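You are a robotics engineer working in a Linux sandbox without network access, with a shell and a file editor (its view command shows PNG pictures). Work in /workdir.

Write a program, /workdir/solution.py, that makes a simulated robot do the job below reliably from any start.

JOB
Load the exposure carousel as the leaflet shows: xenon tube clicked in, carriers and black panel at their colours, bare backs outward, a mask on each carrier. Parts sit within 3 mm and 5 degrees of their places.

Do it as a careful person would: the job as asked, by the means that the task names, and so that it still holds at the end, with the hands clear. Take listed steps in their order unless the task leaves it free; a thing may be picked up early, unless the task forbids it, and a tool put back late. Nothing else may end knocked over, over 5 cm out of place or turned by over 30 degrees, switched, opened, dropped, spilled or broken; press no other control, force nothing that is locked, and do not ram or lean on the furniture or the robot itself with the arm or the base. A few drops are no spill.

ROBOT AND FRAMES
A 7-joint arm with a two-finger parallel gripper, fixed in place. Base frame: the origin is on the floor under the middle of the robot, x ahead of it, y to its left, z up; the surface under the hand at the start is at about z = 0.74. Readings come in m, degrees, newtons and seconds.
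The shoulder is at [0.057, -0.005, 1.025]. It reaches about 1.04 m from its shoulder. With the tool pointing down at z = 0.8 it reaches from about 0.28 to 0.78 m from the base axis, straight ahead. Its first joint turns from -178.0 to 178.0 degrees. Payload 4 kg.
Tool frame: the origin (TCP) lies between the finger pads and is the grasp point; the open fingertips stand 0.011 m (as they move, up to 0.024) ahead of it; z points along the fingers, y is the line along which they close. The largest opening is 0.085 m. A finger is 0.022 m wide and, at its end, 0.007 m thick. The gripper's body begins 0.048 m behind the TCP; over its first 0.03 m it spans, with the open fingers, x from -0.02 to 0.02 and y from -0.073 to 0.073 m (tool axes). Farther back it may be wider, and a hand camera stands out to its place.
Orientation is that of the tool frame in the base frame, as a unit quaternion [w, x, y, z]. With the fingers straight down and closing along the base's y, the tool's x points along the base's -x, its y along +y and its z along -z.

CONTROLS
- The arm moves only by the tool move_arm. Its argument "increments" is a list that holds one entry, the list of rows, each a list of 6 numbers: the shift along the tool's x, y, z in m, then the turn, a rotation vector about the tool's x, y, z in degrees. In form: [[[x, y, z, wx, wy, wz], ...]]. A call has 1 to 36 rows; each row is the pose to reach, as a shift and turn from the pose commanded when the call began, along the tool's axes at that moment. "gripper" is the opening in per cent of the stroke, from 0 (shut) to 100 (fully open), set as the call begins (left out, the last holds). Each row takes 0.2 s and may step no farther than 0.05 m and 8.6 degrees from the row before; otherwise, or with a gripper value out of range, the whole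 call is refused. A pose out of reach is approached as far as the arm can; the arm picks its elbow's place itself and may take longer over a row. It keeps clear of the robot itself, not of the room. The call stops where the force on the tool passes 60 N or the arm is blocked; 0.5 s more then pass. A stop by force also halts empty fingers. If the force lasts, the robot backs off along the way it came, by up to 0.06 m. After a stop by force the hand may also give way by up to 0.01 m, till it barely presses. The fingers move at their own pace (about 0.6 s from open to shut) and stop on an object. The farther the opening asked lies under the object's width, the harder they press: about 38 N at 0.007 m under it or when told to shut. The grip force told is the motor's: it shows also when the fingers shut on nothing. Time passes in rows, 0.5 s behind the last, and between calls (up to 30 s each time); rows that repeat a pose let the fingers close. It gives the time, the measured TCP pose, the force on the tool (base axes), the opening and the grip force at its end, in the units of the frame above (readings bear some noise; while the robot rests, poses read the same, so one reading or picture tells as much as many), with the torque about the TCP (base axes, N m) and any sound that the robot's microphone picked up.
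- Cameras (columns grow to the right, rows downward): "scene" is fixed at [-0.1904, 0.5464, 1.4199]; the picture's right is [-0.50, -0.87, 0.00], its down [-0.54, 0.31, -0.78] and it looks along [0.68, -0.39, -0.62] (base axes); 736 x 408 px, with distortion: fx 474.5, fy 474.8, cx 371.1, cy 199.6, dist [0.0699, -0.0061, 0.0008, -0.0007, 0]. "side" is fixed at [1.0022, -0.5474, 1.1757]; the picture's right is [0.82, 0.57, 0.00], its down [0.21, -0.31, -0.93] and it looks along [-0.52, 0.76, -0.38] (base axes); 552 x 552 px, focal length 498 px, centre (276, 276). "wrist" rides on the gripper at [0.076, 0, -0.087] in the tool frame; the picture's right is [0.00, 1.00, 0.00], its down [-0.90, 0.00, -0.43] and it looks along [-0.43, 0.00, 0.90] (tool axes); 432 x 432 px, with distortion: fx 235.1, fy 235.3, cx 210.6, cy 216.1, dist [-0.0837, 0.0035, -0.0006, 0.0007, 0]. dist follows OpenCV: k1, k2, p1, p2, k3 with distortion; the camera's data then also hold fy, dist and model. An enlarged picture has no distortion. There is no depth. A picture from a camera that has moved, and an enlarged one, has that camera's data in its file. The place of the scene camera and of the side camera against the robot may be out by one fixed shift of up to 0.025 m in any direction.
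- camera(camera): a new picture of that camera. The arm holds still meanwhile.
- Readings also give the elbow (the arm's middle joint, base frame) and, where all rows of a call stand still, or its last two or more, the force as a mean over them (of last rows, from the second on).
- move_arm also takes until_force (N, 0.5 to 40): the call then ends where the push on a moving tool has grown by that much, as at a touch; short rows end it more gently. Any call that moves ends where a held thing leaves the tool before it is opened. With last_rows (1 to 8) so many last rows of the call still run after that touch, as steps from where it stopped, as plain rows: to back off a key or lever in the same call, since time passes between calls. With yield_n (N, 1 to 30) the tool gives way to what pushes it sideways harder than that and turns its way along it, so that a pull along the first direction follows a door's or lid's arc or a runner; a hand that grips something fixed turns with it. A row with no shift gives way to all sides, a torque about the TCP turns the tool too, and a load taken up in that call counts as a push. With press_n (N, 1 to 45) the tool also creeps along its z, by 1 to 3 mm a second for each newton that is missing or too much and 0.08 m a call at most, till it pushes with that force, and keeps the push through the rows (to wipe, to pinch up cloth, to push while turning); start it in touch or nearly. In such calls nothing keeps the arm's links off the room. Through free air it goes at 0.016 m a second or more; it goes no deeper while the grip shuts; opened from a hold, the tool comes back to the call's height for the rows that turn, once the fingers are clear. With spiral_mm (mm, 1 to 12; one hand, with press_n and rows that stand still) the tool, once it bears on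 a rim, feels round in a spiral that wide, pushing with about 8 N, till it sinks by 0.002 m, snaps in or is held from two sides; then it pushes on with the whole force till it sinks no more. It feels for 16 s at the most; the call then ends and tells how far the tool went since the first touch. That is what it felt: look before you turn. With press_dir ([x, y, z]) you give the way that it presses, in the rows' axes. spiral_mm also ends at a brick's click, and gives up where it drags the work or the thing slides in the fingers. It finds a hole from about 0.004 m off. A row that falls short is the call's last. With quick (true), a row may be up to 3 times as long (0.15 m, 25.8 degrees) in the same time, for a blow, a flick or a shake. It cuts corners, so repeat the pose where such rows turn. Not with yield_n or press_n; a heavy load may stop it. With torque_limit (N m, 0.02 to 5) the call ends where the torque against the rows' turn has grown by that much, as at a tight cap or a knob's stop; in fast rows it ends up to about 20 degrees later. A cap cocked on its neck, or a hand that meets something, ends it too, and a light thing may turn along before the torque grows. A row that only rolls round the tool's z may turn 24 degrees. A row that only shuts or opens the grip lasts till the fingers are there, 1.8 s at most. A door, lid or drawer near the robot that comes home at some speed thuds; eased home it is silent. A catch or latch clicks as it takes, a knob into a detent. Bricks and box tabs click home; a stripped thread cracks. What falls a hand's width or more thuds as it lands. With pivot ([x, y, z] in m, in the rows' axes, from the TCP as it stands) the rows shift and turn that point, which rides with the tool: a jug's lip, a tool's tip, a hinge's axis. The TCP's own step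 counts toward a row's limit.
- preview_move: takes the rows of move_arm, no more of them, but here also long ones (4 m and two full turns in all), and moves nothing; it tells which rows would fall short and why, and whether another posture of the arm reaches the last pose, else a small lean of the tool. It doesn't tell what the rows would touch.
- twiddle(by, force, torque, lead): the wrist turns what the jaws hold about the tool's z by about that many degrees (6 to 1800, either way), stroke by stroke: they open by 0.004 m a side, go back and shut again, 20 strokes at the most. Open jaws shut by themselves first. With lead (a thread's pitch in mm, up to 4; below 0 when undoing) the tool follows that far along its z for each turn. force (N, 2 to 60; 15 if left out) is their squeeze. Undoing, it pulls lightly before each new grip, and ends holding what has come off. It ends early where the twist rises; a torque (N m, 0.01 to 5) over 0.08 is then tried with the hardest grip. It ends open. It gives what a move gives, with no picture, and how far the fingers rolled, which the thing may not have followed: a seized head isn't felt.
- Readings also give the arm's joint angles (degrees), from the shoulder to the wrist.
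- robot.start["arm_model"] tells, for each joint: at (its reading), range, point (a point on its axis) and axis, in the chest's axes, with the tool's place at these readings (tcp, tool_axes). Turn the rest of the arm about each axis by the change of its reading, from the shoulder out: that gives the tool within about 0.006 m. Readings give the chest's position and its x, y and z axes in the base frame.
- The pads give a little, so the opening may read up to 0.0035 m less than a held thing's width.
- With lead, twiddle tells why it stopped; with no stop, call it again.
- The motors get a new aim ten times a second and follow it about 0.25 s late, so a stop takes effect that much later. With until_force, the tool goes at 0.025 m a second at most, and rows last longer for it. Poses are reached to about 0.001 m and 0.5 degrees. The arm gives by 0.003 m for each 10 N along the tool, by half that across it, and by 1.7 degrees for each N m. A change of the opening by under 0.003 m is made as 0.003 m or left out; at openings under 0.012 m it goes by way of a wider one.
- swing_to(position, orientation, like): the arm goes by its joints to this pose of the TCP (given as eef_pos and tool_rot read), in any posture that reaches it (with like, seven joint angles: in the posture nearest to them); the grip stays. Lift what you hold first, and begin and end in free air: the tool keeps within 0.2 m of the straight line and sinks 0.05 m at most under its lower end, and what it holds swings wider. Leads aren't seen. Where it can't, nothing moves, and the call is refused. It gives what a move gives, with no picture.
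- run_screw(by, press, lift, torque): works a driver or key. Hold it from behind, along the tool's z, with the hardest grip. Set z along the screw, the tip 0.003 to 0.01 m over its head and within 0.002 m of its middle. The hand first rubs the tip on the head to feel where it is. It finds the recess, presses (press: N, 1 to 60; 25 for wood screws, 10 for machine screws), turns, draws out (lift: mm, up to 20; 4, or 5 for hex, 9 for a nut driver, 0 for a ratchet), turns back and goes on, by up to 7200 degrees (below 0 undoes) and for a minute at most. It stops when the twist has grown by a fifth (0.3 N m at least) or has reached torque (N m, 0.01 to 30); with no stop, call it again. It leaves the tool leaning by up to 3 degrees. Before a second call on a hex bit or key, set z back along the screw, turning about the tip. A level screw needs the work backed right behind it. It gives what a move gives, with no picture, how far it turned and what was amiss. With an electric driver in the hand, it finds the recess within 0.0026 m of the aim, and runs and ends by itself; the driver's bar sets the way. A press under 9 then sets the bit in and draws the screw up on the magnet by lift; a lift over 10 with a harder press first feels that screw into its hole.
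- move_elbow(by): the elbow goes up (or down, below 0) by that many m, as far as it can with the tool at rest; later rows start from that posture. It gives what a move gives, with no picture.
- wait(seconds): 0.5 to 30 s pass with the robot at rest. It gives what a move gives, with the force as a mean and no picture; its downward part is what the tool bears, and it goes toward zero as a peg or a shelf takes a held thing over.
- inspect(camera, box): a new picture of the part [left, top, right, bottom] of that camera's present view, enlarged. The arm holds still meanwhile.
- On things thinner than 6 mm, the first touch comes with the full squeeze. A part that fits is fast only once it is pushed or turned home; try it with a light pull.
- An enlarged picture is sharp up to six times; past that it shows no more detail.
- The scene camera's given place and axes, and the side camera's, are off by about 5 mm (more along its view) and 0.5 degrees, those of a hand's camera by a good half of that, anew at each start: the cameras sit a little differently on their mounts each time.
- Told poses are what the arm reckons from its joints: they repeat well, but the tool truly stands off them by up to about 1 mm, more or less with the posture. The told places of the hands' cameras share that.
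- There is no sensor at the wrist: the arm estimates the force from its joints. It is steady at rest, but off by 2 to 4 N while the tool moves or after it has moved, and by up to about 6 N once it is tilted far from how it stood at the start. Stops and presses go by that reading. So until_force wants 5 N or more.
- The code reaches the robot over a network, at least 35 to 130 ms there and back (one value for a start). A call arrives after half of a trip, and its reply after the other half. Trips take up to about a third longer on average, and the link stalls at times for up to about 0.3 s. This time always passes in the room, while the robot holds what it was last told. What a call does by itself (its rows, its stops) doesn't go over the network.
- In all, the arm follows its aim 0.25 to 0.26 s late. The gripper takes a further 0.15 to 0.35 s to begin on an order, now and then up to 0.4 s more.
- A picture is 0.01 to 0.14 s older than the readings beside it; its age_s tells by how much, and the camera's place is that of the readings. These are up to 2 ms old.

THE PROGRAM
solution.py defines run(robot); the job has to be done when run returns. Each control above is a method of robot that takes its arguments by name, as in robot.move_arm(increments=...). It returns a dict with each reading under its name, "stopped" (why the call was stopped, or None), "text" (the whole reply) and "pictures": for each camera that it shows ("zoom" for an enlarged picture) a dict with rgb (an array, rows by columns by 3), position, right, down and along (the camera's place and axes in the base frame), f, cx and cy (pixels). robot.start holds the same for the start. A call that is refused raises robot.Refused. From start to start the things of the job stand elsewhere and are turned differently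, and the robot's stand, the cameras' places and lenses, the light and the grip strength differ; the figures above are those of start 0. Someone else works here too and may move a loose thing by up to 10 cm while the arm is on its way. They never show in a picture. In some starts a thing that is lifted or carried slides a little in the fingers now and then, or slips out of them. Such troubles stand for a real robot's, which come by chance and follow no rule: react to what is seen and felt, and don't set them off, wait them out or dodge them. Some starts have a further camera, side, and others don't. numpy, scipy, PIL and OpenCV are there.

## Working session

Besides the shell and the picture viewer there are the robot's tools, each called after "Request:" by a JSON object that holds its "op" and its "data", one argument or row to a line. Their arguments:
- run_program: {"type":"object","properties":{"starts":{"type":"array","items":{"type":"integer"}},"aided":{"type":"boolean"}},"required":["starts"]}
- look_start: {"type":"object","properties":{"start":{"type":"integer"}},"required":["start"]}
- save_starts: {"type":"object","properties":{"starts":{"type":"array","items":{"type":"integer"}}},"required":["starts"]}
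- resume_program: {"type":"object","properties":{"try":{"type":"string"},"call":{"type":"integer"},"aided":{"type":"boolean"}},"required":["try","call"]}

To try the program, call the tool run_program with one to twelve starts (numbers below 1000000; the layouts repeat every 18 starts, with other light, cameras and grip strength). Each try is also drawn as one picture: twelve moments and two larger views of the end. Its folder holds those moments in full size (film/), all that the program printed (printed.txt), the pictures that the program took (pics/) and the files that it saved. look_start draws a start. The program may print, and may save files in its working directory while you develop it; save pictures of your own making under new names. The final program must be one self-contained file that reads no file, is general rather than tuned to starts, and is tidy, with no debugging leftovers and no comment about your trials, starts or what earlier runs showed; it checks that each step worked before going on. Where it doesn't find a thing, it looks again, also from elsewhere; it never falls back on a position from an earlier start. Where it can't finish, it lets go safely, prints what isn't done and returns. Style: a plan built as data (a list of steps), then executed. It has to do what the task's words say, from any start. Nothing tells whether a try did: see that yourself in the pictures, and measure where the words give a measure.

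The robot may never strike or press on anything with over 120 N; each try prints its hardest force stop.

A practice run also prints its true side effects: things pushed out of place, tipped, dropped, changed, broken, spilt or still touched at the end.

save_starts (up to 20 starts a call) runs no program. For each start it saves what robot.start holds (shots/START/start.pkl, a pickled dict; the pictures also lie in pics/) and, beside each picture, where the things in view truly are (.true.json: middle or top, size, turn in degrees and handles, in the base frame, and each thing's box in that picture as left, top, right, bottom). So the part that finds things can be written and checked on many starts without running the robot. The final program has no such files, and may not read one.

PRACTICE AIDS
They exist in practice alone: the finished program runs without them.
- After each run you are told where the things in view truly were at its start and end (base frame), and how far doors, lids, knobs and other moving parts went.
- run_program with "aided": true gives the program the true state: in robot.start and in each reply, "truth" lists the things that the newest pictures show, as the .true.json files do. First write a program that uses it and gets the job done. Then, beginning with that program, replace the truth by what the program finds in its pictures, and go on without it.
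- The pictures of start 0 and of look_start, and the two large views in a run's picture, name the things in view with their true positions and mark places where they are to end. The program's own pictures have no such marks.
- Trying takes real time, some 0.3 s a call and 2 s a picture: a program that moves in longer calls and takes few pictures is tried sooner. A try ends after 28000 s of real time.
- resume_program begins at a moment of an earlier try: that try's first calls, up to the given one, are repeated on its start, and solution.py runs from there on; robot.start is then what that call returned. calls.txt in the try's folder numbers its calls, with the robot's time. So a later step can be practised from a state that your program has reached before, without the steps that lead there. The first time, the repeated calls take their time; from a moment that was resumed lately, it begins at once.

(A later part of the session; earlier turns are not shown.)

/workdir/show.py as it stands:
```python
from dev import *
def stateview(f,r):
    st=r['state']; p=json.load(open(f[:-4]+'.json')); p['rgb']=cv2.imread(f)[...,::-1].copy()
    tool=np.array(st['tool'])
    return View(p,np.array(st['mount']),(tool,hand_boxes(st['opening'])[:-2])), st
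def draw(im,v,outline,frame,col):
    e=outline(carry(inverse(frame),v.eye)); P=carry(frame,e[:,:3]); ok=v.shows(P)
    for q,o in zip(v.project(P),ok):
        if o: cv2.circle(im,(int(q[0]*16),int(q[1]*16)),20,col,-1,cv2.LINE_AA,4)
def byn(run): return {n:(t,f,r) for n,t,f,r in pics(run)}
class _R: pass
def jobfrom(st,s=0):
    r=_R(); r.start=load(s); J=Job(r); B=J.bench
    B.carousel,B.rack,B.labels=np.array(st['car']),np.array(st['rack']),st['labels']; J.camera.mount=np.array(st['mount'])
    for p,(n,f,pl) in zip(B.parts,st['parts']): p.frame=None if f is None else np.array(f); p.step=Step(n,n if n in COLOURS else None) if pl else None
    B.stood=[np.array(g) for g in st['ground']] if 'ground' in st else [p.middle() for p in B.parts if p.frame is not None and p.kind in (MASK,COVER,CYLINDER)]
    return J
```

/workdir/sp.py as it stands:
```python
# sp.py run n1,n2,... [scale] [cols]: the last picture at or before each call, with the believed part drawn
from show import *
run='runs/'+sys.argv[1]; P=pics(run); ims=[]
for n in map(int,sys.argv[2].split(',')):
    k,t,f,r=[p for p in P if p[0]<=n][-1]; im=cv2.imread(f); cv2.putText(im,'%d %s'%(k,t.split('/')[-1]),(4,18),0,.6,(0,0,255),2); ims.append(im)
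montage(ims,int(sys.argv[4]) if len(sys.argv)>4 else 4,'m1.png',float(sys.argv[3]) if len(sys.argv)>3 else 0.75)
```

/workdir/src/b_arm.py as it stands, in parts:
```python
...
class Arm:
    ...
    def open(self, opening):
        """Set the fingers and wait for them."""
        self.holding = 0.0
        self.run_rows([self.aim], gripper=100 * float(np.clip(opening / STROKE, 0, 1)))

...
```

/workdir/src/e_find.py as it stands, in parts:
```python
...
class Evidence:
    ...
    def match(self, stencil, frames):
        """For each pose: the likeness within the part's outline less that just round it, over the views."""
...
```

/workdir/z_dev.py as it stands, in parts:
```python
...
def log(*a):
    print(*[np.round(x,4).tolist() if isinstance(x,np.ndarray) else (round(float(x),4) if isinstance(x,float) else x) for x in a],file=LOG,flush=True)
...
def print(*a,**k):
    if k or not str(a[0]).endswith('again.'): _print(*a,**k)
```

```bash
cd /workdir; python3 sp.py 019_start143 91,94,116,117,123,126,133,136 0.75 4; grep -E '"n": (106|107|108|109|110|111),' runs/019_start143/rec.jsonl | python3 -c "
import sys,json
for l in sys.stdin:
    r=json.loads(l); print(r['n'],{k:v for k,v in r['rep'].items() if k not in('joint angles',)})"; grep -E "^ *(110|109)\b" runs/019_start143/calls.txt | cut -c1-600
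```

```text
106 {'stopped': None, 'time': 150.4, 'eef_pos': [0.6255, 0.2769, 0.9098], 'tool_rot': [0.0, 0.978, 0.209, 0.0], 'wrist_force': [0.7, -1.9, -1.0], 'moment': [0.27, 0.19, -0.06], 'grip_width': 0.0536, 'gripper_force': 27.2, "joints allow a turn about the tool's z of": [180.0, -200.0]}
107 {'stopped': None, 'time': 152.4, 'eef_pos': [0.4851, 0.3008, 0.9104], 'tool_rot': [0.001, 0.973, -0.233, 0.003], 'wrist_force': [0.1, -2.5, 0.3], 'moment': [0.26, 0.05, -0.08], 'grip_width': 0.0536, 'gripper_force': 26.5, "joints allow a turn about the tool's z of": [160.0, -280.0]}
108 {'stopped': None, 'time': 153.9, 'eef_pos': [0.4857, 0.3016, 0.9896], 'tool_rot': [0.001, 0.884, -0.468, 0.0], 'wrist_force': [1.6, -0.5, 0.4], 'moment': [-0.05, 0.12, 0.02], 'grip_width': 0.0536, 'gripper_force': 27.7, "joints allow a turn about the tool's z of": [90.0, -310.0]}
109 {'stopped': None, 'time': 155.2, 'eef_pos': [0.4431, 0.3004, 0.9903], 'tool_rot': [0.001, 0.816, -0.579, -0.001], 'wrist_force': [0.5, -2.1, 0.6], 'moment': [0.12, -0.07, -0.04], 'grip_width': 0.0536, 'gripper_force': 27.3, "joints allow a turn about the tool's z of": [70.0, -330.0]}
110 {'stopped': "stopped in row 2: the force on the tool changed by as much as was asked; the commanded pose now lies on the row's line, as far along as the tool got", 'time': 159.5, 'eef_pos': [0.4445, 0.3011, 0.9141], 'tool_rot': [0.001, 0.816, -0.578, -0.001], 'wrist_force': [0.4, -0.2, 1.4], 'moment': [-0.11, 0.09, 0.1], 'grip_width': 0.0536, 'gripper_force': 25.9, "joints allow a turn about the tool's z of": [120.0, -340.0], 'stopped in row 2': "the force on the tool changed by as much as was asked; the commanded pose now lies on the row's line, as far along as the tool got"}
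111 {'stopped': None, 'time': 161.6, 'eef_pos': [0.443, 0.3012, 0.9896], 'tool_rot': [0.001, 0.816, -0.579, -0.002], 'wrist_force': [-0.5, -0.7, -2.1], 'moment': [0.15, -0.05, -0.09], 'grip_width': 0.0536, 'gripper_force': 25.3, "joints allow a turn about the tool's z of": [70.0, -330.0]}
109 155.2 s move_arm
110 159.5 s move_arm
```

View /workdir/m1.png

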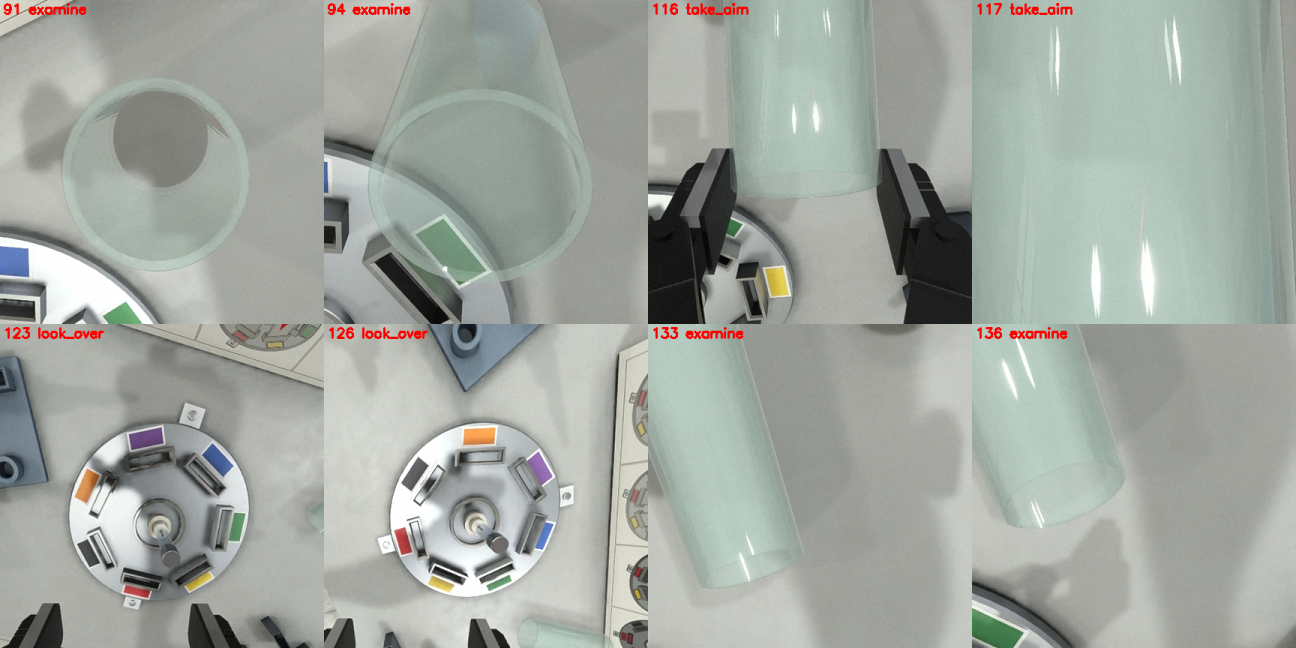

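```bash
cd /workdir; cat > t58.py <<'E'
import glob,re,ast
D=[0,.06,.08,.12,.14,.16]
for run in sorted(glob.glob('runs/01[5679]_start*')):
    cur=[]; step=''
    for l in open(run+'/log.txt'):
        if l.startswith('perform'): step=l.split('=====')[1].split()[0]
        m=re.match(r'  fit (\d+) measure_hold ([\d.]+) (\[.*?\]) (\[.*?\])',l)
        if m:
            cur.append((float(m[2])-D[len(cur)],len(cur),ast.literal_eval(m[3]),ast.literal_eval(m[4]),m[1]))
            if len(cur)==6:
                b=max(cur); cur=[]
                if b[1]>0 or b[0]<.36 or max(map(abs,b[2]))>2.5: print(run[5:],step,b[4],'s %.2f'%b[0],'hyp',b[1],b[2],b[3])
E
python3 t58.py
```

```text
015_start100 purple 257 s 0.72 hyp 1 [-0.6, -1.2, -4.1] [-0.1, 0.1, -0.0]
015_start100 mask 785 s 0.52 hyp 1 [1.3, -0.0, -4.7] [0.1, 0.0, -0.6]
015_start102 blue 237 s 0.65 hyp 1 [-0.1, -0.8, -4.6] [0.2, 0.0, 0.0]
015_start102 purple 340 s 0.68 hyp 1 [-0.3, -0.2, -1.4] [0.1, 0.2, -0.3]
015_start102 red 370 s 0.65 hyp 1 [-0.0, 1.6, -5.8] [0.1, -0.2, -0.1]
015_start102 black 477 s 0.61 hyp 3 [-0.6, -3.5, -1.0] [-0.9, 0.2, -0.9]
015_start103 orange 381 s 0.70 hyp 1 [-0.5, -0.2, -2.4] [0.1, 0.2, 0.3]
015_start104 cover 145 s 0.69 hyp 1 [0.6, 0.2, -6.3] [-0.1, -0.0, -2.6]
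015_start104 yellow 303 s 0.52 hyp 3 [-0.5, 8.5, -4.6] [3.9, 0.2, 0.1]
015_start108 tube 65 s 0.74 hyp 1 [1.1, -0.4, -2.3] [0.1, -0.1, -0.0]
015_start108 green 171 s 0.71 hyp 1 [-0.1, -1.7, -0.4] [-0.4, 0.1, 0.0]
015_start108 mask 486 s 0.65 hyp 1 [1.1, 0.2, -2.6] [0.1, -0.1, 0.1]
015_start108 mask 855 s 0.45 hyp 3 [-0.1, -0.9, -4.0] [-2.9, 0.1, -0.3]
015_start109 yellow 228 s 0.75 hyp 1 [-0.3, 0.7, -2.7] [0.4, 0.2, 0.2]
015_start110 orange 362 s 0.71 hyp 1 [0.4, -1.1, -2.0] [0.2, -0.1, 0.1]
015_start111 green 207 s 0.51 hyp 3 [-0.3, 0.1, -4.7] [-0.2, -0.1, -0.1]
015_start111 blue 240 s 0.53 hyp 1 [-0.4, -0.2, 1.8] [0.0, -0.0, 0.1]
015_start111 black 403 s 0.68 hyp 1 [0.7, -1.0, -5.1] [-0.1, -0.1, 0.0]
016_start112 green 202 s 0.74 hyp 1 [0.2, -0.6, -1.5] [0.2, 0.2, -0.4]
016_start112 black 313 s 0.72 hyp 1 [-0.3, -1.2, -1.5] [-0.2, 0.3, -0.1]
016_start112 orange 378 s 0.74 hyp 1 [-0.4, -0.2, -2.3] [0.1, 0.2, -0.3]
016_start113 cover 145 s 0.75 hyp 1 [-0.5, 0.2, -4.8] [-0.3, 0.1, -3.0]
016_start113 yellow 216 s 0.59 hyp 1 [-0.1, -0.9, -6.1] [0.3, -0.1, -0.1]
016_start113 mask 619 s 0.70 hyp 1 [-0.2, 1.1, -11.0] [-1.1, 0.1, -0.1]
016_start114 green 175 s 0.69 hyp 3 [-0.0, 0.5, -0.6] [0.8, -0.2, -0.3]
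016_start115 yellow 234 s 0.75 hyp 1 [-0.1, -0.9, -1.6] [0.2, 0.0, -0.3]
016_start115 red 294 s 0.63 hyp 1 [-0.0, -1.2, -7.6] [0.1, -0.1, 0.0]
016_start117 yellow 208 s 0.56 hyp 1 [1.4, 1.3, 0.2] [0.6, -0.6, 0.2]
016_start117 orange 359 s 0.75 hyp 1 [-0.2, -0.0, -2.3] [0.3, 0.0, -0.0]
016_start117 mask 574 s 0.56 hyp 1 [-0.3, -0.2, 2.6] [-0.1, -0.1, -0.1]
016_start118 yellow 241 s 0.64 hyp 1 [0.0, -0.2, -1.5] [0.2, -0.2, -0.2]
016_start118 black 404 s 0.63 hyp 1 [-1.8, -0.1, -1.3] [0.2, -0.0, -0.0]
016_start118 mask 467 s 0.45 hyp 1 [-1.9, 0.0, -8.1] [0.0, 0.1, -0.5]
016_start118 mask 544 s 0.46 hyp 1 [-1.8, -0.0, -11.5] [-0.0, -0.1, -0.1]
016_start118 mask 620 s 0.54 hyp 1 [1.0, 0.0, -14.5] [-0.0, 0.2, -0.1]
016_start119 cylinder 98 s 0.49 hyp 1 [0.3, 0.0, -6.0] [0.0, -0.1, 0.0]
016_start119 green 169 s 0.72 hyp 1 [0.6, -0.9, -1.3] [0.3, -0.0, 0.1]
016_start119 yellow 245 s 0.72 hyp 1 [1.1, 0.2, -1.8] [0.3, -0.1, -0.2]
016_start119 black 382 s 0.75 hyp 1 [-0.2, 0.8, -5.2] [0.1, 0.0, -0.1]
016_start119 mask 593 s 0.49 hyp 1 [-0.1, -0.1, -3.7] [-0.0, -0.1, -0.3]
016_start120 cover 276 s 0.75 hyp 1 [1.6, -0.0, -2.3] [0.1, 0.0, -0.2]
016_start120 blue 383 s 0.72 hyp 1 [0.4, -0.1, -6.7] [0.3, -0.0, 0.1]
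016_start120 mask 612 s 0.51 hyp 1 [1.2, -0.3, -4.8] [-0.0, -0.1, 0.1]
016_start120 mask 754 s 0.53 hyp 2 [-0.1, 0.1, -5.2] [0.0, -0.0, 0.6]
016_start121 green 195 s 0.68 hyp 1 [-0.6, -0.6, -2.4] [0.2, 0.2, -0.0]
016_start121 purple 326 s 0.72 hyp 1 [0.9, -0.6, -1.3] [0.2, -0.2, 0.2]
016_start122 cover 150 s 0.74 hyp 1 [-0.1, 0.1, -1.8] [-0.0, 0.0, -0.0]
016_start122 green 183 s 0.70 hyp 1 [-0.5, -0.4, -2.0] [0.3, 0.0, 0.1]
016_start122 blue 254 s 0.74 hyp 1 [-1.2, -0.1, -0.2] [0.5, 0.4, -0.1]
016_start122 mask 496 s 0.57 hyp 3 [-0.3, 2.6, -1.1] [2.3, 0.1, -0.2]
016_start122 mask 646 s 0.47 hyp 1 [-0.3, 0.1, -9.3] [-0.1, -0.1, -0.4]
016_start123 cover 146 s 0.74 hyp 1 [-0.5, -1.5, -2.7] [0.0, 0.0, 2.4]
016_start123 yellow 535 s 0.51 hyp 3 [0.3, -1.5, 0.7] [-0.9, -0.4, -0.7]
016_start123 yellow 564 s 0.75 hyp 1 [0.6, -0.6, -5.3] [0.2, -0.2, -0.1]
017_start124 black 390 s 0.73 hyp 1 [0.5, -1.5, -1.2] [0.0, 0.1, 0.0]
017_start125 purple 299 s 0.69 hyp 1 [1.2, -1.2, -1.6] [-0.1, -0.6, -0.1]
017_start126 yellow 274 s 0.72 hyp 1 [0.4, -1.3, -1.7] [0.1, -0.0, -0.1]
017_start126 red 330 s 0.63 hyp 1 [0.4, -1.1, -1.4] [0.3, 0.1, -0.2]
017_start128 green 165 s 0.69 hyp 1 [-0.8, -0.3, -1.8] [-0.0, 0.4, -0.2]
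017_start128 purple 304 s 0.73 hyp 1 [-0.1, -1.5, -1.3] [0.0, 0.5, 0.2]
017_start129 cover 183 s 0.70 hyp 1 [-0.7, -0.4, -2.0] [0.1, -0.0, -0.5]
017_start129 purple 442 s 0.72 hyp 1 [0.4, -0.0, -2.0] [-0.3, 0.0, -0.1]
017_start129 red 476 s 0.62 hyp 1 [-0.4, -0.1, -1.5] [-0.4, 0.1, -0.2]
017_start129 black 659 s 0.68 hyp 1 [-0.3, -0.3, -0.0] [-0.6, -0.2, -0.0]
017_start130 yellow 164 s 0.67 hyp 1 [0.2, -1.0, -1.8] [0.1, -0.0, -0.2]
017_start130 blue 271 s 0.71 hyp 1 [-0.1, -0.4, -1.5] [0.2, 0.2, 0.0]
017_start130 mask 444 s 0.58 hyp 1 [-2.4, -0.5, -6.2] [-0.3, 0.1, -0.8]
017_start131 yellow 193 s 0.72 hyp 1 [-0.4, -0.9, -1.4] [-0.1, 0.2, 0.1]
017_start131 black 333 s 0.75 hyp 1 [0.0, -1.7, -0.9] [-0.0, 0.2, -0.0]
017_start132 green 263 s 0.63 hyp 1 [-0.5, -0.9, -1.9] [-0.0, 0.1, -0.3]
017_start133 yellow 239 s 0.76 hyp 1 [-0.2, -1.0, -1.4] [0.5, 0.5, -0.1]
017_start133 orange 387 s 0.78 hyp 1 [0.6, 1.0, -1.5] [0.5, 0.0, 0.2]
017_start133 mask 446 s 0.59 hyp 1 [-1.2, -0.1, -5.9] [-0.0, -0.1, -0.3]
017_start134 green 279 s 0.65 hyp 1 [-0.1, 0.5, -1.1] [0.4, 0.4, -0.2]
017_start134 blue 315 s 0.70 hyp 1 [0.1, -1.1, -1.7] [0.1, 0.0, 0.0]
017_start134 red 416 s 0.65 hyp 1 [0.1, -0.1, -1.9] [0.2, 0.0, -0.2]
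017_start135 green 169 s 0.70 hyp 1 [-0.4, -0.5, -2.1] [0.1, 0.2, -0.0]
017_start135 red 265 s 0.60 hyp 1 [0.6, -2.2, -1.6] [0.1, -0.4, -0.1]
017_start135 purple 294 s 0.70 hyp 1 [0.6, 0.5, -1.8] [0.5, -0.1, 0.2]
017_start135 orange 362 s 0.73 hyp 1 [1.7, -0.5, -1.3] [0.1, -0.5, 0.1]
019_start137 yellow 236 s 0.59 hyp 1 [0.1, 0.0, -1.3] [0.3, 0.0, -0.1]
019_start137 orange 346 s 0.76 hyp 1 [-0.2, -1.2, -1.9] [0.1, 0.1, -0.2]
019_start137 mask 454 s 0.46 hyp 1 [0.8, -0.0, 1.5] [0.2, -0.1, 0.2]
019_start138 cover 212 s 0.29 hyp 1 [-0.1, -2.0, -0.3] [0.1, -0.2, 0.4]
019_start138 green 322 s 0.67 hyp 1 [0.4, 0.0, -1.5] [0.0, -0.2, 0.1]
019_start138 yellow 389 s 0.56 hyp 1 [0.3, 0.9, 0.7] [0.5, 0.1, -0.2]
019_start138 mask 746 s 0.49 hyp 3 [3.3, -0.1, -6.7] [0.0, -4.9, 0.0]
019_start139 cylinder 99 s 0.44 hyp 5 [0.6, -1.0, -2.1] [0.3, 0.0, 0.0]
019_start139 orange 375 s 0.70 hyp 1 [-0.4, 0.9, -2.6] [0.4, 0.1, -0.1]
019_start140 blue 226 s 0.73 hyp 1 [-0.1, 0.3, -1.8] [0.3, 0.3, -0.1]
019_start140 purple 287 s 0.76 hyp 1 [-0.7, -0.5, -2.4] [0.3, 0.4, 0.2]
019_start140 orange 351 s 0.79 hyp 1 [-0.3, 0.7, -4.2] [0.4, -0.0, -0.1]
019_start140 mask 527 s 0.58 hyp 1 [1.2, 0.2, -11.6] [0.0, 0.0, 0.1]
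019_start141 green 229 s 0.76 hyp 1 [0.6, -0.3, -1.4] [0.4, -0.0, -0.2]
019_start141 yellow 265 s 0.71 hyp 1 [0.7, 0.3, -1.1] [0.2, 0.0, -0.1]
019_start142 blue 209 s 0.74 hyp 1 [0.1, -1.3, -7.2] [-0.0, -0.1, -0.0]
019_start142 yellow 241 s 0.75 hyp 1 [0.5, 0.2, -3.7] [0.1, -0.1, 0.0]
019_start142 purple 294 s 0.69 hyp 1 [0.1, -0.9, -1.4] [-0.2, -0.2, 0.4]
019_start142 black 385 s 0.66 hyp 1 [0.1, 0.4, -0.7] [0.0, -0.1, -0.2]
019_start143 cylinder 117 s 0.11 hyp 0 [-0.4, 0.0, -0.1] [-0.0, -0.0, 0.0]
019_start143 mask 663 s 0.54 hyp 1 [1.1, 0.1, -3.6] [0.0, -0.1, 0.1]
019_start143 mask 770 s 0.64 hyp 1 [0.9, -0.1, -4.1] [-0.1, -0.2, 0.1]
019_start144 cylinder 97 s 0.63 hyp 1 [-0.8, -0.3, -1.1] [0.1, 0.1, 0.0]
019_start146 green 163 s 0.73 hyp 1 [-0.4, -0.2, -1.9] [0.4, 0.1, -0.2]
019_start146 purple 323 s 0.73 hyp 1 [0.4, -0.1, -1.7] [0.5, 0.1, 0.2]
019_start146 black 353 s 0.77 hyp 1 [-0.4, -1.8, -1.1] [-0.0, 0.4, 0.0]
019_start147 yellow 258 s 0.76 hyp 1 [0.3, 0.4, -7.1] [0.4, -0.0, 0.0]
019_start147 orange 388 s 0.78 hyp 1 [-0.2, -0.3, -6.6] [0.1, 0.1, -0.1]
019_start147 mask 463 s 0.73 hyp 1 [-0.1, 0.2, -4.4] [0.2, -0.3, 0.1]
019_start147 mask 499 s 0.47 hyp 3 [-2.1, -0.2, -8.3] [0.1, -2.2, 0.2]
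```

```bash
cd /workdir; cat t14.py; grep -n "BERTH" src/*.py
```

```text
from show import *
COL=dict(red=(0,0,255),orange=(0,140,255),yellow=(0,200,200),green=(0,180,0),blue=(255,0,0),purple=(200,0,160),black=(0,0,0),mask=(200,200,0))
def sim(J,m):
    B=J.bench; p=m.grip.part; p.frame=p.frame@m.grip.flip; A=J.arm; A.aim=p.frame@m.grip.hold; A.joints=A.posture(A.aim)[0]; J.held=inverse(m.grip.hold)
    tool=shift(z=m.place.mouth+0.025)@m.place.frame@m.grip.hold
    if p.kind is MASK and m.place.final: tool=shift(*-0.05*heading(bearing(tool[:3,0])))@tool
    tool=A.raised(tool,0)
    turned=A.turning(tool)[0]; body=np.vstack([hand_points(m.grip.width),carry(J.held,p.kind.shell)]); body=np.vstack([body@turned(x).T for x in np.linspace(0,1,7)])
    c=B.route(p,body,A.aim[:3,3],tool[:3,3]); foot=(c[::2,2]+body[:,2].min()-.74)*1000
    R=[]; A.run_rows=lambda poses,**o:R.extend(poses) or setattr(A,'aim',poses[-1]) or True
    A.rise(c[0,2]); c[0]=A.aim[:3,3]; ok=A.thread(c,tool); worst=max(A.strain(r) for r in R) if R else 0
    p.frame=m.place.frame
    return c,foot,ok,worst
if __name__=='__main__':
  ims=[]
  for s in (5,6,7,9):
    st=[r for n,t,f,r in pics(f'runs/010_start{s}') if 'examine' in t][0]['state']; st.pop('ground',None); J=jobfrom(st,s); B=J.bench
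    o=B.obstacles(); a=np.full((520,520,3),255,np.uint8); ims.append(a); px=lambda p:(int((p[0]-0.03)*600),int((0.73-p[1])*600)); [cv2.circle(a,px(q),0,(150,150,150)) for q in o]; t=time.time()
    for step in make_plan(B):
        m=B.next_move(step); c,foot,ok,w=sim(J,m); m.grip.part.step=step
        print(step.part[:3],'%.0f'%m.cost,foot.round().astype(int).tolist(),'' if ok else 'HIGH','' if w<5 else 'w%.0f'%w,'' if m.place.final else 'STAGE',end=' ')
        for k in range(0,len(c),2): cv2.line(a,px(c[k]),px(c[k+1]),COL.get(step.part,(255,0,255)),1 if foot[k//2]<80 else 2,cv2.LINE_AA)
    print(round(time.time()-t))
  montage(ims,2,'m1.png')
src/a_base.py:34:BERTH = 0.008                   # the room left between a carried part, or the hand, and taller things
src/f_bench.py:81:    for top in np.arange(things[:, 2].max(), CARRY_Z - BERTH, -0.004):
src/f_bench.py:83:        heights = np.maximum(heights, top + BERTH - np.interp(gaps - BERTH, spread[order], under, right=1.0))
src/g_job.py:272:            arm.travel(tool, self.bench.obstacles(part)[:, 2].max() + 2 * BERTH - body[:, 2].min())
```

```bash
cd /workdir && ls && wc -l src/* && cat build.sh && cat src/a_base.py
```

```text
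build.sh
dev.py
ed.py
faces.pkl
falls.py
falls_a.pkl
falls_b.pkl
falls_c.pkl
he22.npy
he4.npy
he40.npy
lg.sh
lg2.sh
lib0.py
log.txt
m1.png
m1.py
m2.png
m2.py
m3.py
mkres.py
o1.txt
o2.txt
o3.pkl
o4.npy
old
pics
recs.py
runs
rw.sh
s_new.pkl
s_old.pkl
s_oth.pkl
shots
show.py
solution.py
sp.py
src
start0
t1.py
t10.py
t11.py
t12.py
t13.py
t14.py
t15.py
t16.py
t17.py
t18.py
t19.py
t2.py
t20.py
t21.py
t22.py
t23.py
t24.py
t25.py
t26.py
t27.py
t28.py
t29.py
t3.py
t30.py
t31.py
t32.py
t33.py
t34.py
t35.py
t36.py
t37.py
t38.py
t39.py
t4.py
t40.py
t41.py
t42.py
t43.py
t44.py
t45.py
t46.py
t47.py
t48.py
t49.py
t5.py
t50.py
t51.py
t52.py
t53.py
t54.py
t55.py
t56.py
t57.py
t58.py
t6.py
t7.py
t8.py
t9.py
tools.py
vis0.py
wr.pkl
x_data.py
x_drops.py
x_hook.py
x_rack.py
x_res.py
z_dev.py
   252 src/a_base.py
   218 src/b_arm.py
   272 src/c_eye.py
   192 src/d_parts.py
   271 src/e_find.py
   470 src/f_bench.py
   539 src/g_job.py
  2214 total
#!/bin/bash
cd /workdir; cat src/[a-g]_*.py > solution.py
[ "$1" = final ] || cat z_dev.py "$@" >> solution.py
cd /tmp && python3 -c "import sys; sys.path.insert(0,'/workdir'); import solution"
"""Load the exposure carousel: xenon tube, filter cylinder, cover, carriers, black panel, masks.

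Lengths are in metres and angles in degrees. Poses are 4 x 4 matrices. A part's frame lies in the
middle of its foot, z up and x along its width; a carrier's bare back faces its +y.
"""
from contextlib import contextmanager, suppress
from dataclasses import dataclass, replace
from functools import cached_property
from itertools import combinations, islice, product

import cv2
import numpy as np
from scipy.ndimage import map_coordinates, maximum_filter
from scipy.optimize import least_squares, linear_sum_assignment
from scipy.sparse.csgraph import dijkstra
from scipy.spatial import Delaunay, cKDTree
from scipy.spatial.transform import Rotation

TABLE_Z = 0.74
PLATE, PLATE_RADIUS = 0.010, 0.113
SLOT_RADIUS, SLOT_TOP, SLOT_HALF = 0.076, 0.016, (0.0271, 0.0086)
LABEL_OUT, LABEL_IN, LABEL_HALF = 0.105, 0.087, 0.018
SOCKET_RADIUS, SOCKET_TOP = 0.014, 0.014
RING_TOP, COVER_PLUG = 0.008, 0.008
RACK_PLACES = [(0.066 * (i - 1.5), y) for y, count in ((-0.04, 3), (0.04, 4)) for i in range(count)]
RACK_TUBE, RACK_HALF = (0.099, -0.04), (0.135, 0.060)
HEAD, FABRIC = 0.014, (0.019, 0.020, 0.1015)    # a carrier's coloured head; its fabric's half width, foot and top
LEAN = 6.0                      # how far a carrier can lean in a holder
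HUES = {"red": 357, "orange": 26, "yellow": 49, "green": 130, "blue": 220, "purple": 278}
COLOURS = [*HUES, "black"]
STROKE = 0.085
TRAVEL_Z = TABLE_Z + 0.190      # the empty hand clears the loaded carousel
CARRY_Z = TABLE_Z + 0.050       # the foot of a carried part clears the masks and holders on the bench
BERTH = 0.008                   # the room left between a carried part, or the hand, and taller things
UP = np.array([0.0, 0.0, 1.0])


class Trouble(Exception):
    """A step did not go as meant."""


class Astray(Trouble):
    """A part is not where it was taken to be."""


# ---------------------------------------------------------------- geometry

def pose(rotation=np.eye(3), position=(0, 0, 0)):
    result = np.eye(4)
    result[:3, :3], result[:3, 3] = rotation, position
    return result


def shift(x=0.0, y=0.0, z=0.0):
    return pose(position=(x, y, z))


def turn(axis, angle):
    return pose(Rotation.from_euler(axis, angle, degrees=True).as_matrix())


def standing(position, yaw=0.0):
    return shift(*position) @ turn("z", yaw)


def twist(values):
    """The pose of a small shift and rotation vector (radians)."""
    return pose(Rotation.from_rotvec(values[3:]).as_matrix(), values[:3])


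def inverse(frame):
    return pose(frame[:3, :3].T, -frame[:3, :3].T @ frame[:3, 3])


def carry(frame, points):
    return np.asarray(points, float) @ frame[:3, :3].T + frame[:3, 3]


def length(vector):
    return float(np.linalg.norm(vector))


def unit(vectors):
    return vectors / (np.linalg.norm(vectors, axis=-1, keepdims=True) + 1e-12)


def wrap(angle):
    return (angle + 180.0) % 360.0 - 180.0


def bearing(vector):
    return float(np.degrees(np.arctan2(vector[1], vector[0])))


def heading(angle):
    return np.array([np.cos(np.radians(angle)), np.sin(np.radians(angle)), 0.0])


def on_plane(points):
    """The points' places on the bench as complex numbers."""
    return np.asarray(points)[..., 0] + 1j * np.asarray(points)[..., 1]


def angle_between(a, b):
    return float(np.degrees(np.arccos(np.clip(unit(a) @ unit(b), -1, 1))))


def pointing_down(yaw, tilt=0.0):
    """Tool orientation with its camera side toward yaw and the fingers tilted to that side."""
    return turn("z", yaw) @ turn("x", 180) @ turn("y", tilt)


def slant(tool):
    return angle_between(tool[:3, 2], -UP)


def between(start, goal, step):
    """Poses on the straight way from start (left out) to goal, each within a row of the one before."""
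    rotation = Rotation.from_matrix(start[:3, :3].T @ goal[:3, :3]).as_rotvec()
    way = goal[:3, 3] - start[:3, 3]
    count = int(max(1, np.ceil(length(way) / step), np.ceil(np.degrees(length(rotation)) / 8.3)))
    return [pose(start[:3, :3] @ Rotation.from_rotvec(rotation * s).as_matrix(), start[:3, 3] + way * s)
            for s in np.arange(1, count + 1) / count]


def segment(a, b, count, margin=0.1):
    """Edge samples (point, tangent) along a line."""
    a, b = np.array(a, float), np.array(b, float)
    along = np.linspace(margin, 1 - margin, count)[:, None]
    return np.c_[a + along * (b - a), np.tile(unit(b - a), (count, 1))]


def circle(radius, z, count, centre=(0.0, 0.0)):
    a = np.arange(count) * 2 * np.pi / count
    return np.c_[centre[0] + radius * np.cos(a), centre[1] + radius * np.sin(a), np.full(count, z),
                 -np.sin(a), np.cos(a), np.zeros(count)]


def rectangle(half_x, half_y, z, count_x, count_y):
    corners = [(-half_x, -half_y, z), (half_x, -half_y, z), (half_x, half_y, z), (-half_x, half_y, z)]
    return np.vstack([segment(corners[i], corners[(i + 1) % 4], (count_x, count_y)[i % 2]) for i in range(4)])


def carry_edges(frame, edges):
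    return np.c_[carry(frame, edges[:, :3]), edges[:, 3:] @ frame[:3, :3].T]


def box_edges(eye, half_x, half_y, low, high, spacing):
    """The edges of a box that show from eye."""
    bounds = np.array([[-half_x, half_x], [-half_y, half_y], [low, high]])
    facing = np.c_[eye < bounds[:, 0], eye > bounds[:, 1]]
    edges = [np.zeros((0, 6))]
    for axis, first, second in product(range(3), (0, 1), (0, 1)):
        i, j = (axis + 1) % 3, (axis + 2) % 3
        if facing[i, first] or facing[j, second]:
            ends = np.zeros((2, 3))
            ends[:, axis], ends[:, i], ends[:, j] = bounds[axis], bounds[i, first], bounds[j, second]
            edges.append(segment(*ends, max(4, int(np.ptp(bounds[axis]) / spacing)), 0.15))
    return np.vstack(edges)


def flanks(eye, radius, low, high, count):
    """The two outline edges of a cylinder seen from eye."""
    distance = length(eye[:2])
    if distance < 1.05 * radius:
        return np.zeros((0, 6))
    spread = np.degrees(np.arccos(radius / distance))
    feet = [radius * heading(bearing(eye) + side * spread) for side in (-1, 1)]
    return np.vstack([segment(foot + [0, 0, low], foot + [0, 0, high], count) for foot in feet])


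def near_half(edges, eye):
    return edges[np.sum(edges[:, :2] * (eye[:2] - edges[:, :2]), axis=1) > 0]


def lattice(half_x, half_y, spacing):
    """Points that fill a level rectangle."""
    ticks = [np.linspace(-half, half, int(2 * half / spacing) + 2) for half in (half_x, half_y)]
    return np.array(list(product(*ticks, [0.0])))


def box_shell(half_x, half_y, height, spacing=0.005):
    outline = rectangle(half_x, half_y, 0, int(2 * half_x / spacing) + 2, int(2 * half_y / spacing) + 2)[:, :3]
    outline = np.vstack([outline, [(x, y, 0) for x in (-half_x, half_x) for y in (-half_y, half_y)]])
    return np.vstack([outline + [0, 0, z] for z in np.linspace(0, height, int(height / 0.012) + 2)])


def round_shell(radius, height, spacing=0.005):
    outline = circle(radius, 0, max(12, int(2 * np.pi * radius / spacing)))[:, :3]
    return np.vstack([outline + [0, 0, z] for z in np.linspace(0, height, int(height / 0.012) + 2)])


# ---------------------------------------------------------------- the hand's shape

CAMERA_AT = np.array([0.076, 0.0, -0.087])
CAMERA_AXES = np.array([[0.0, 1.0, 0.0], [-0.9026, 0.0, -0.4305], [-0.4305, 0.0, 0.9026]])


def fingertip(opening):
    """How far the fingertips stand ahead of the TCP."""
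    return 0.0245 - 0.0565 * (1 - np.sqrt(1 - ((opening / 2 - 0.0055) / 0.0565) ** 2))


def hand_boxes(opening):
    """Boxes (low and high corner, tool frame) round the hand; the last two lie behind the lens."""
    half, tip = opening / 2, fingertip(opening)
    finger = [((-0.011, half, tip - 0.038), (0.011, half + 0.007, tip)),
              ((-0.011, half, tip - 0.038), (0.011, half + 0.014, tip - 0.006)),
              ((-0.019, half, -0.048), (0.019, min(half + 0.032, 0.073), tip - 0.038)),
              ((-0.020, 0.0, -0.062), (0.020, min(half + 0.046, 0.073), -0.048)),
              ((-0.020, 0.0, -0.100), (0.020, 0.073, -0.062))]
    mirrored = [((low[0], -high[1], low[2]), (high[0], -low[1], high[2])) for low, high in finger]
    return np.array(finger + mirrored + [((-0.060, -0.045, -0.250), (0.040, 0.045, -0.070)),
                                         ((0.040, -0.022, -0.130), (0.105, 0.022, -0.078))])


def hand_points(opening):
    shares = np.array(list(product(np.linspace(0, 1, 5), repeat=3)))
    return np.vstack([low + shares * (high - low) for low, high in hand_boxes(opening)])


def lowest(tool, opening):
    """The height of the hand's lowest point."""
    boxes = hand_boxes(opening)
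    return (carry(tool, boxes.mean(axis=1))[:, 2] - np.diff(boxes, axis=1)[:, 0] / 2 @ np.abs(tool[2, :3])).min()


def overhang(tool, opening):
    """How far a slanted hand hangs below the level of upright fingertips."""
    return max(0.0, tool[2, 3] - fingertip(0) - lowest(tool, opening))


def clearance(tool, opening, points):
    """The least distance from the hand to any of the points."""
    boxes = hand_boxes(opening)
    local = carry(inverse(tool), points)
    local = local[((local > (-0.07, -0.083, -0.26)) & (local < (0.115, 0.083, 0.035))).all(axis=1)]
    outside = np.abs(local[:, None] - boxes.mean(axis=1)) - np.diff(boxes, axis=1)[:, 0] / 2
    gaps = np.linalg.norm(np.maximum(outside, 0), axis=2) + np.minimum(outside.max(axis=2), 0)
    return gaps.min(initial=0.01)


def hidden_by(frame, boxes, eye, points):
    """Which points have one of the boxes (given in frame) between themselves and eye."""
    back = inverse(frame)
    origin = carry(back, eye)
    rays = (carry(back, points) - origin)[:, None] + 1e-12
    a, b = (boxes[:, 0] - origin) / rays, (boxes[:, 1] - origin) / rays
    enter, leave = np.minimum(a, b).max(axis=2), np.maximum(a, b).min(axis=2)
    return ((enter < leave) & (enter < 1) & (leave > 0)).any(axis=1)
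```

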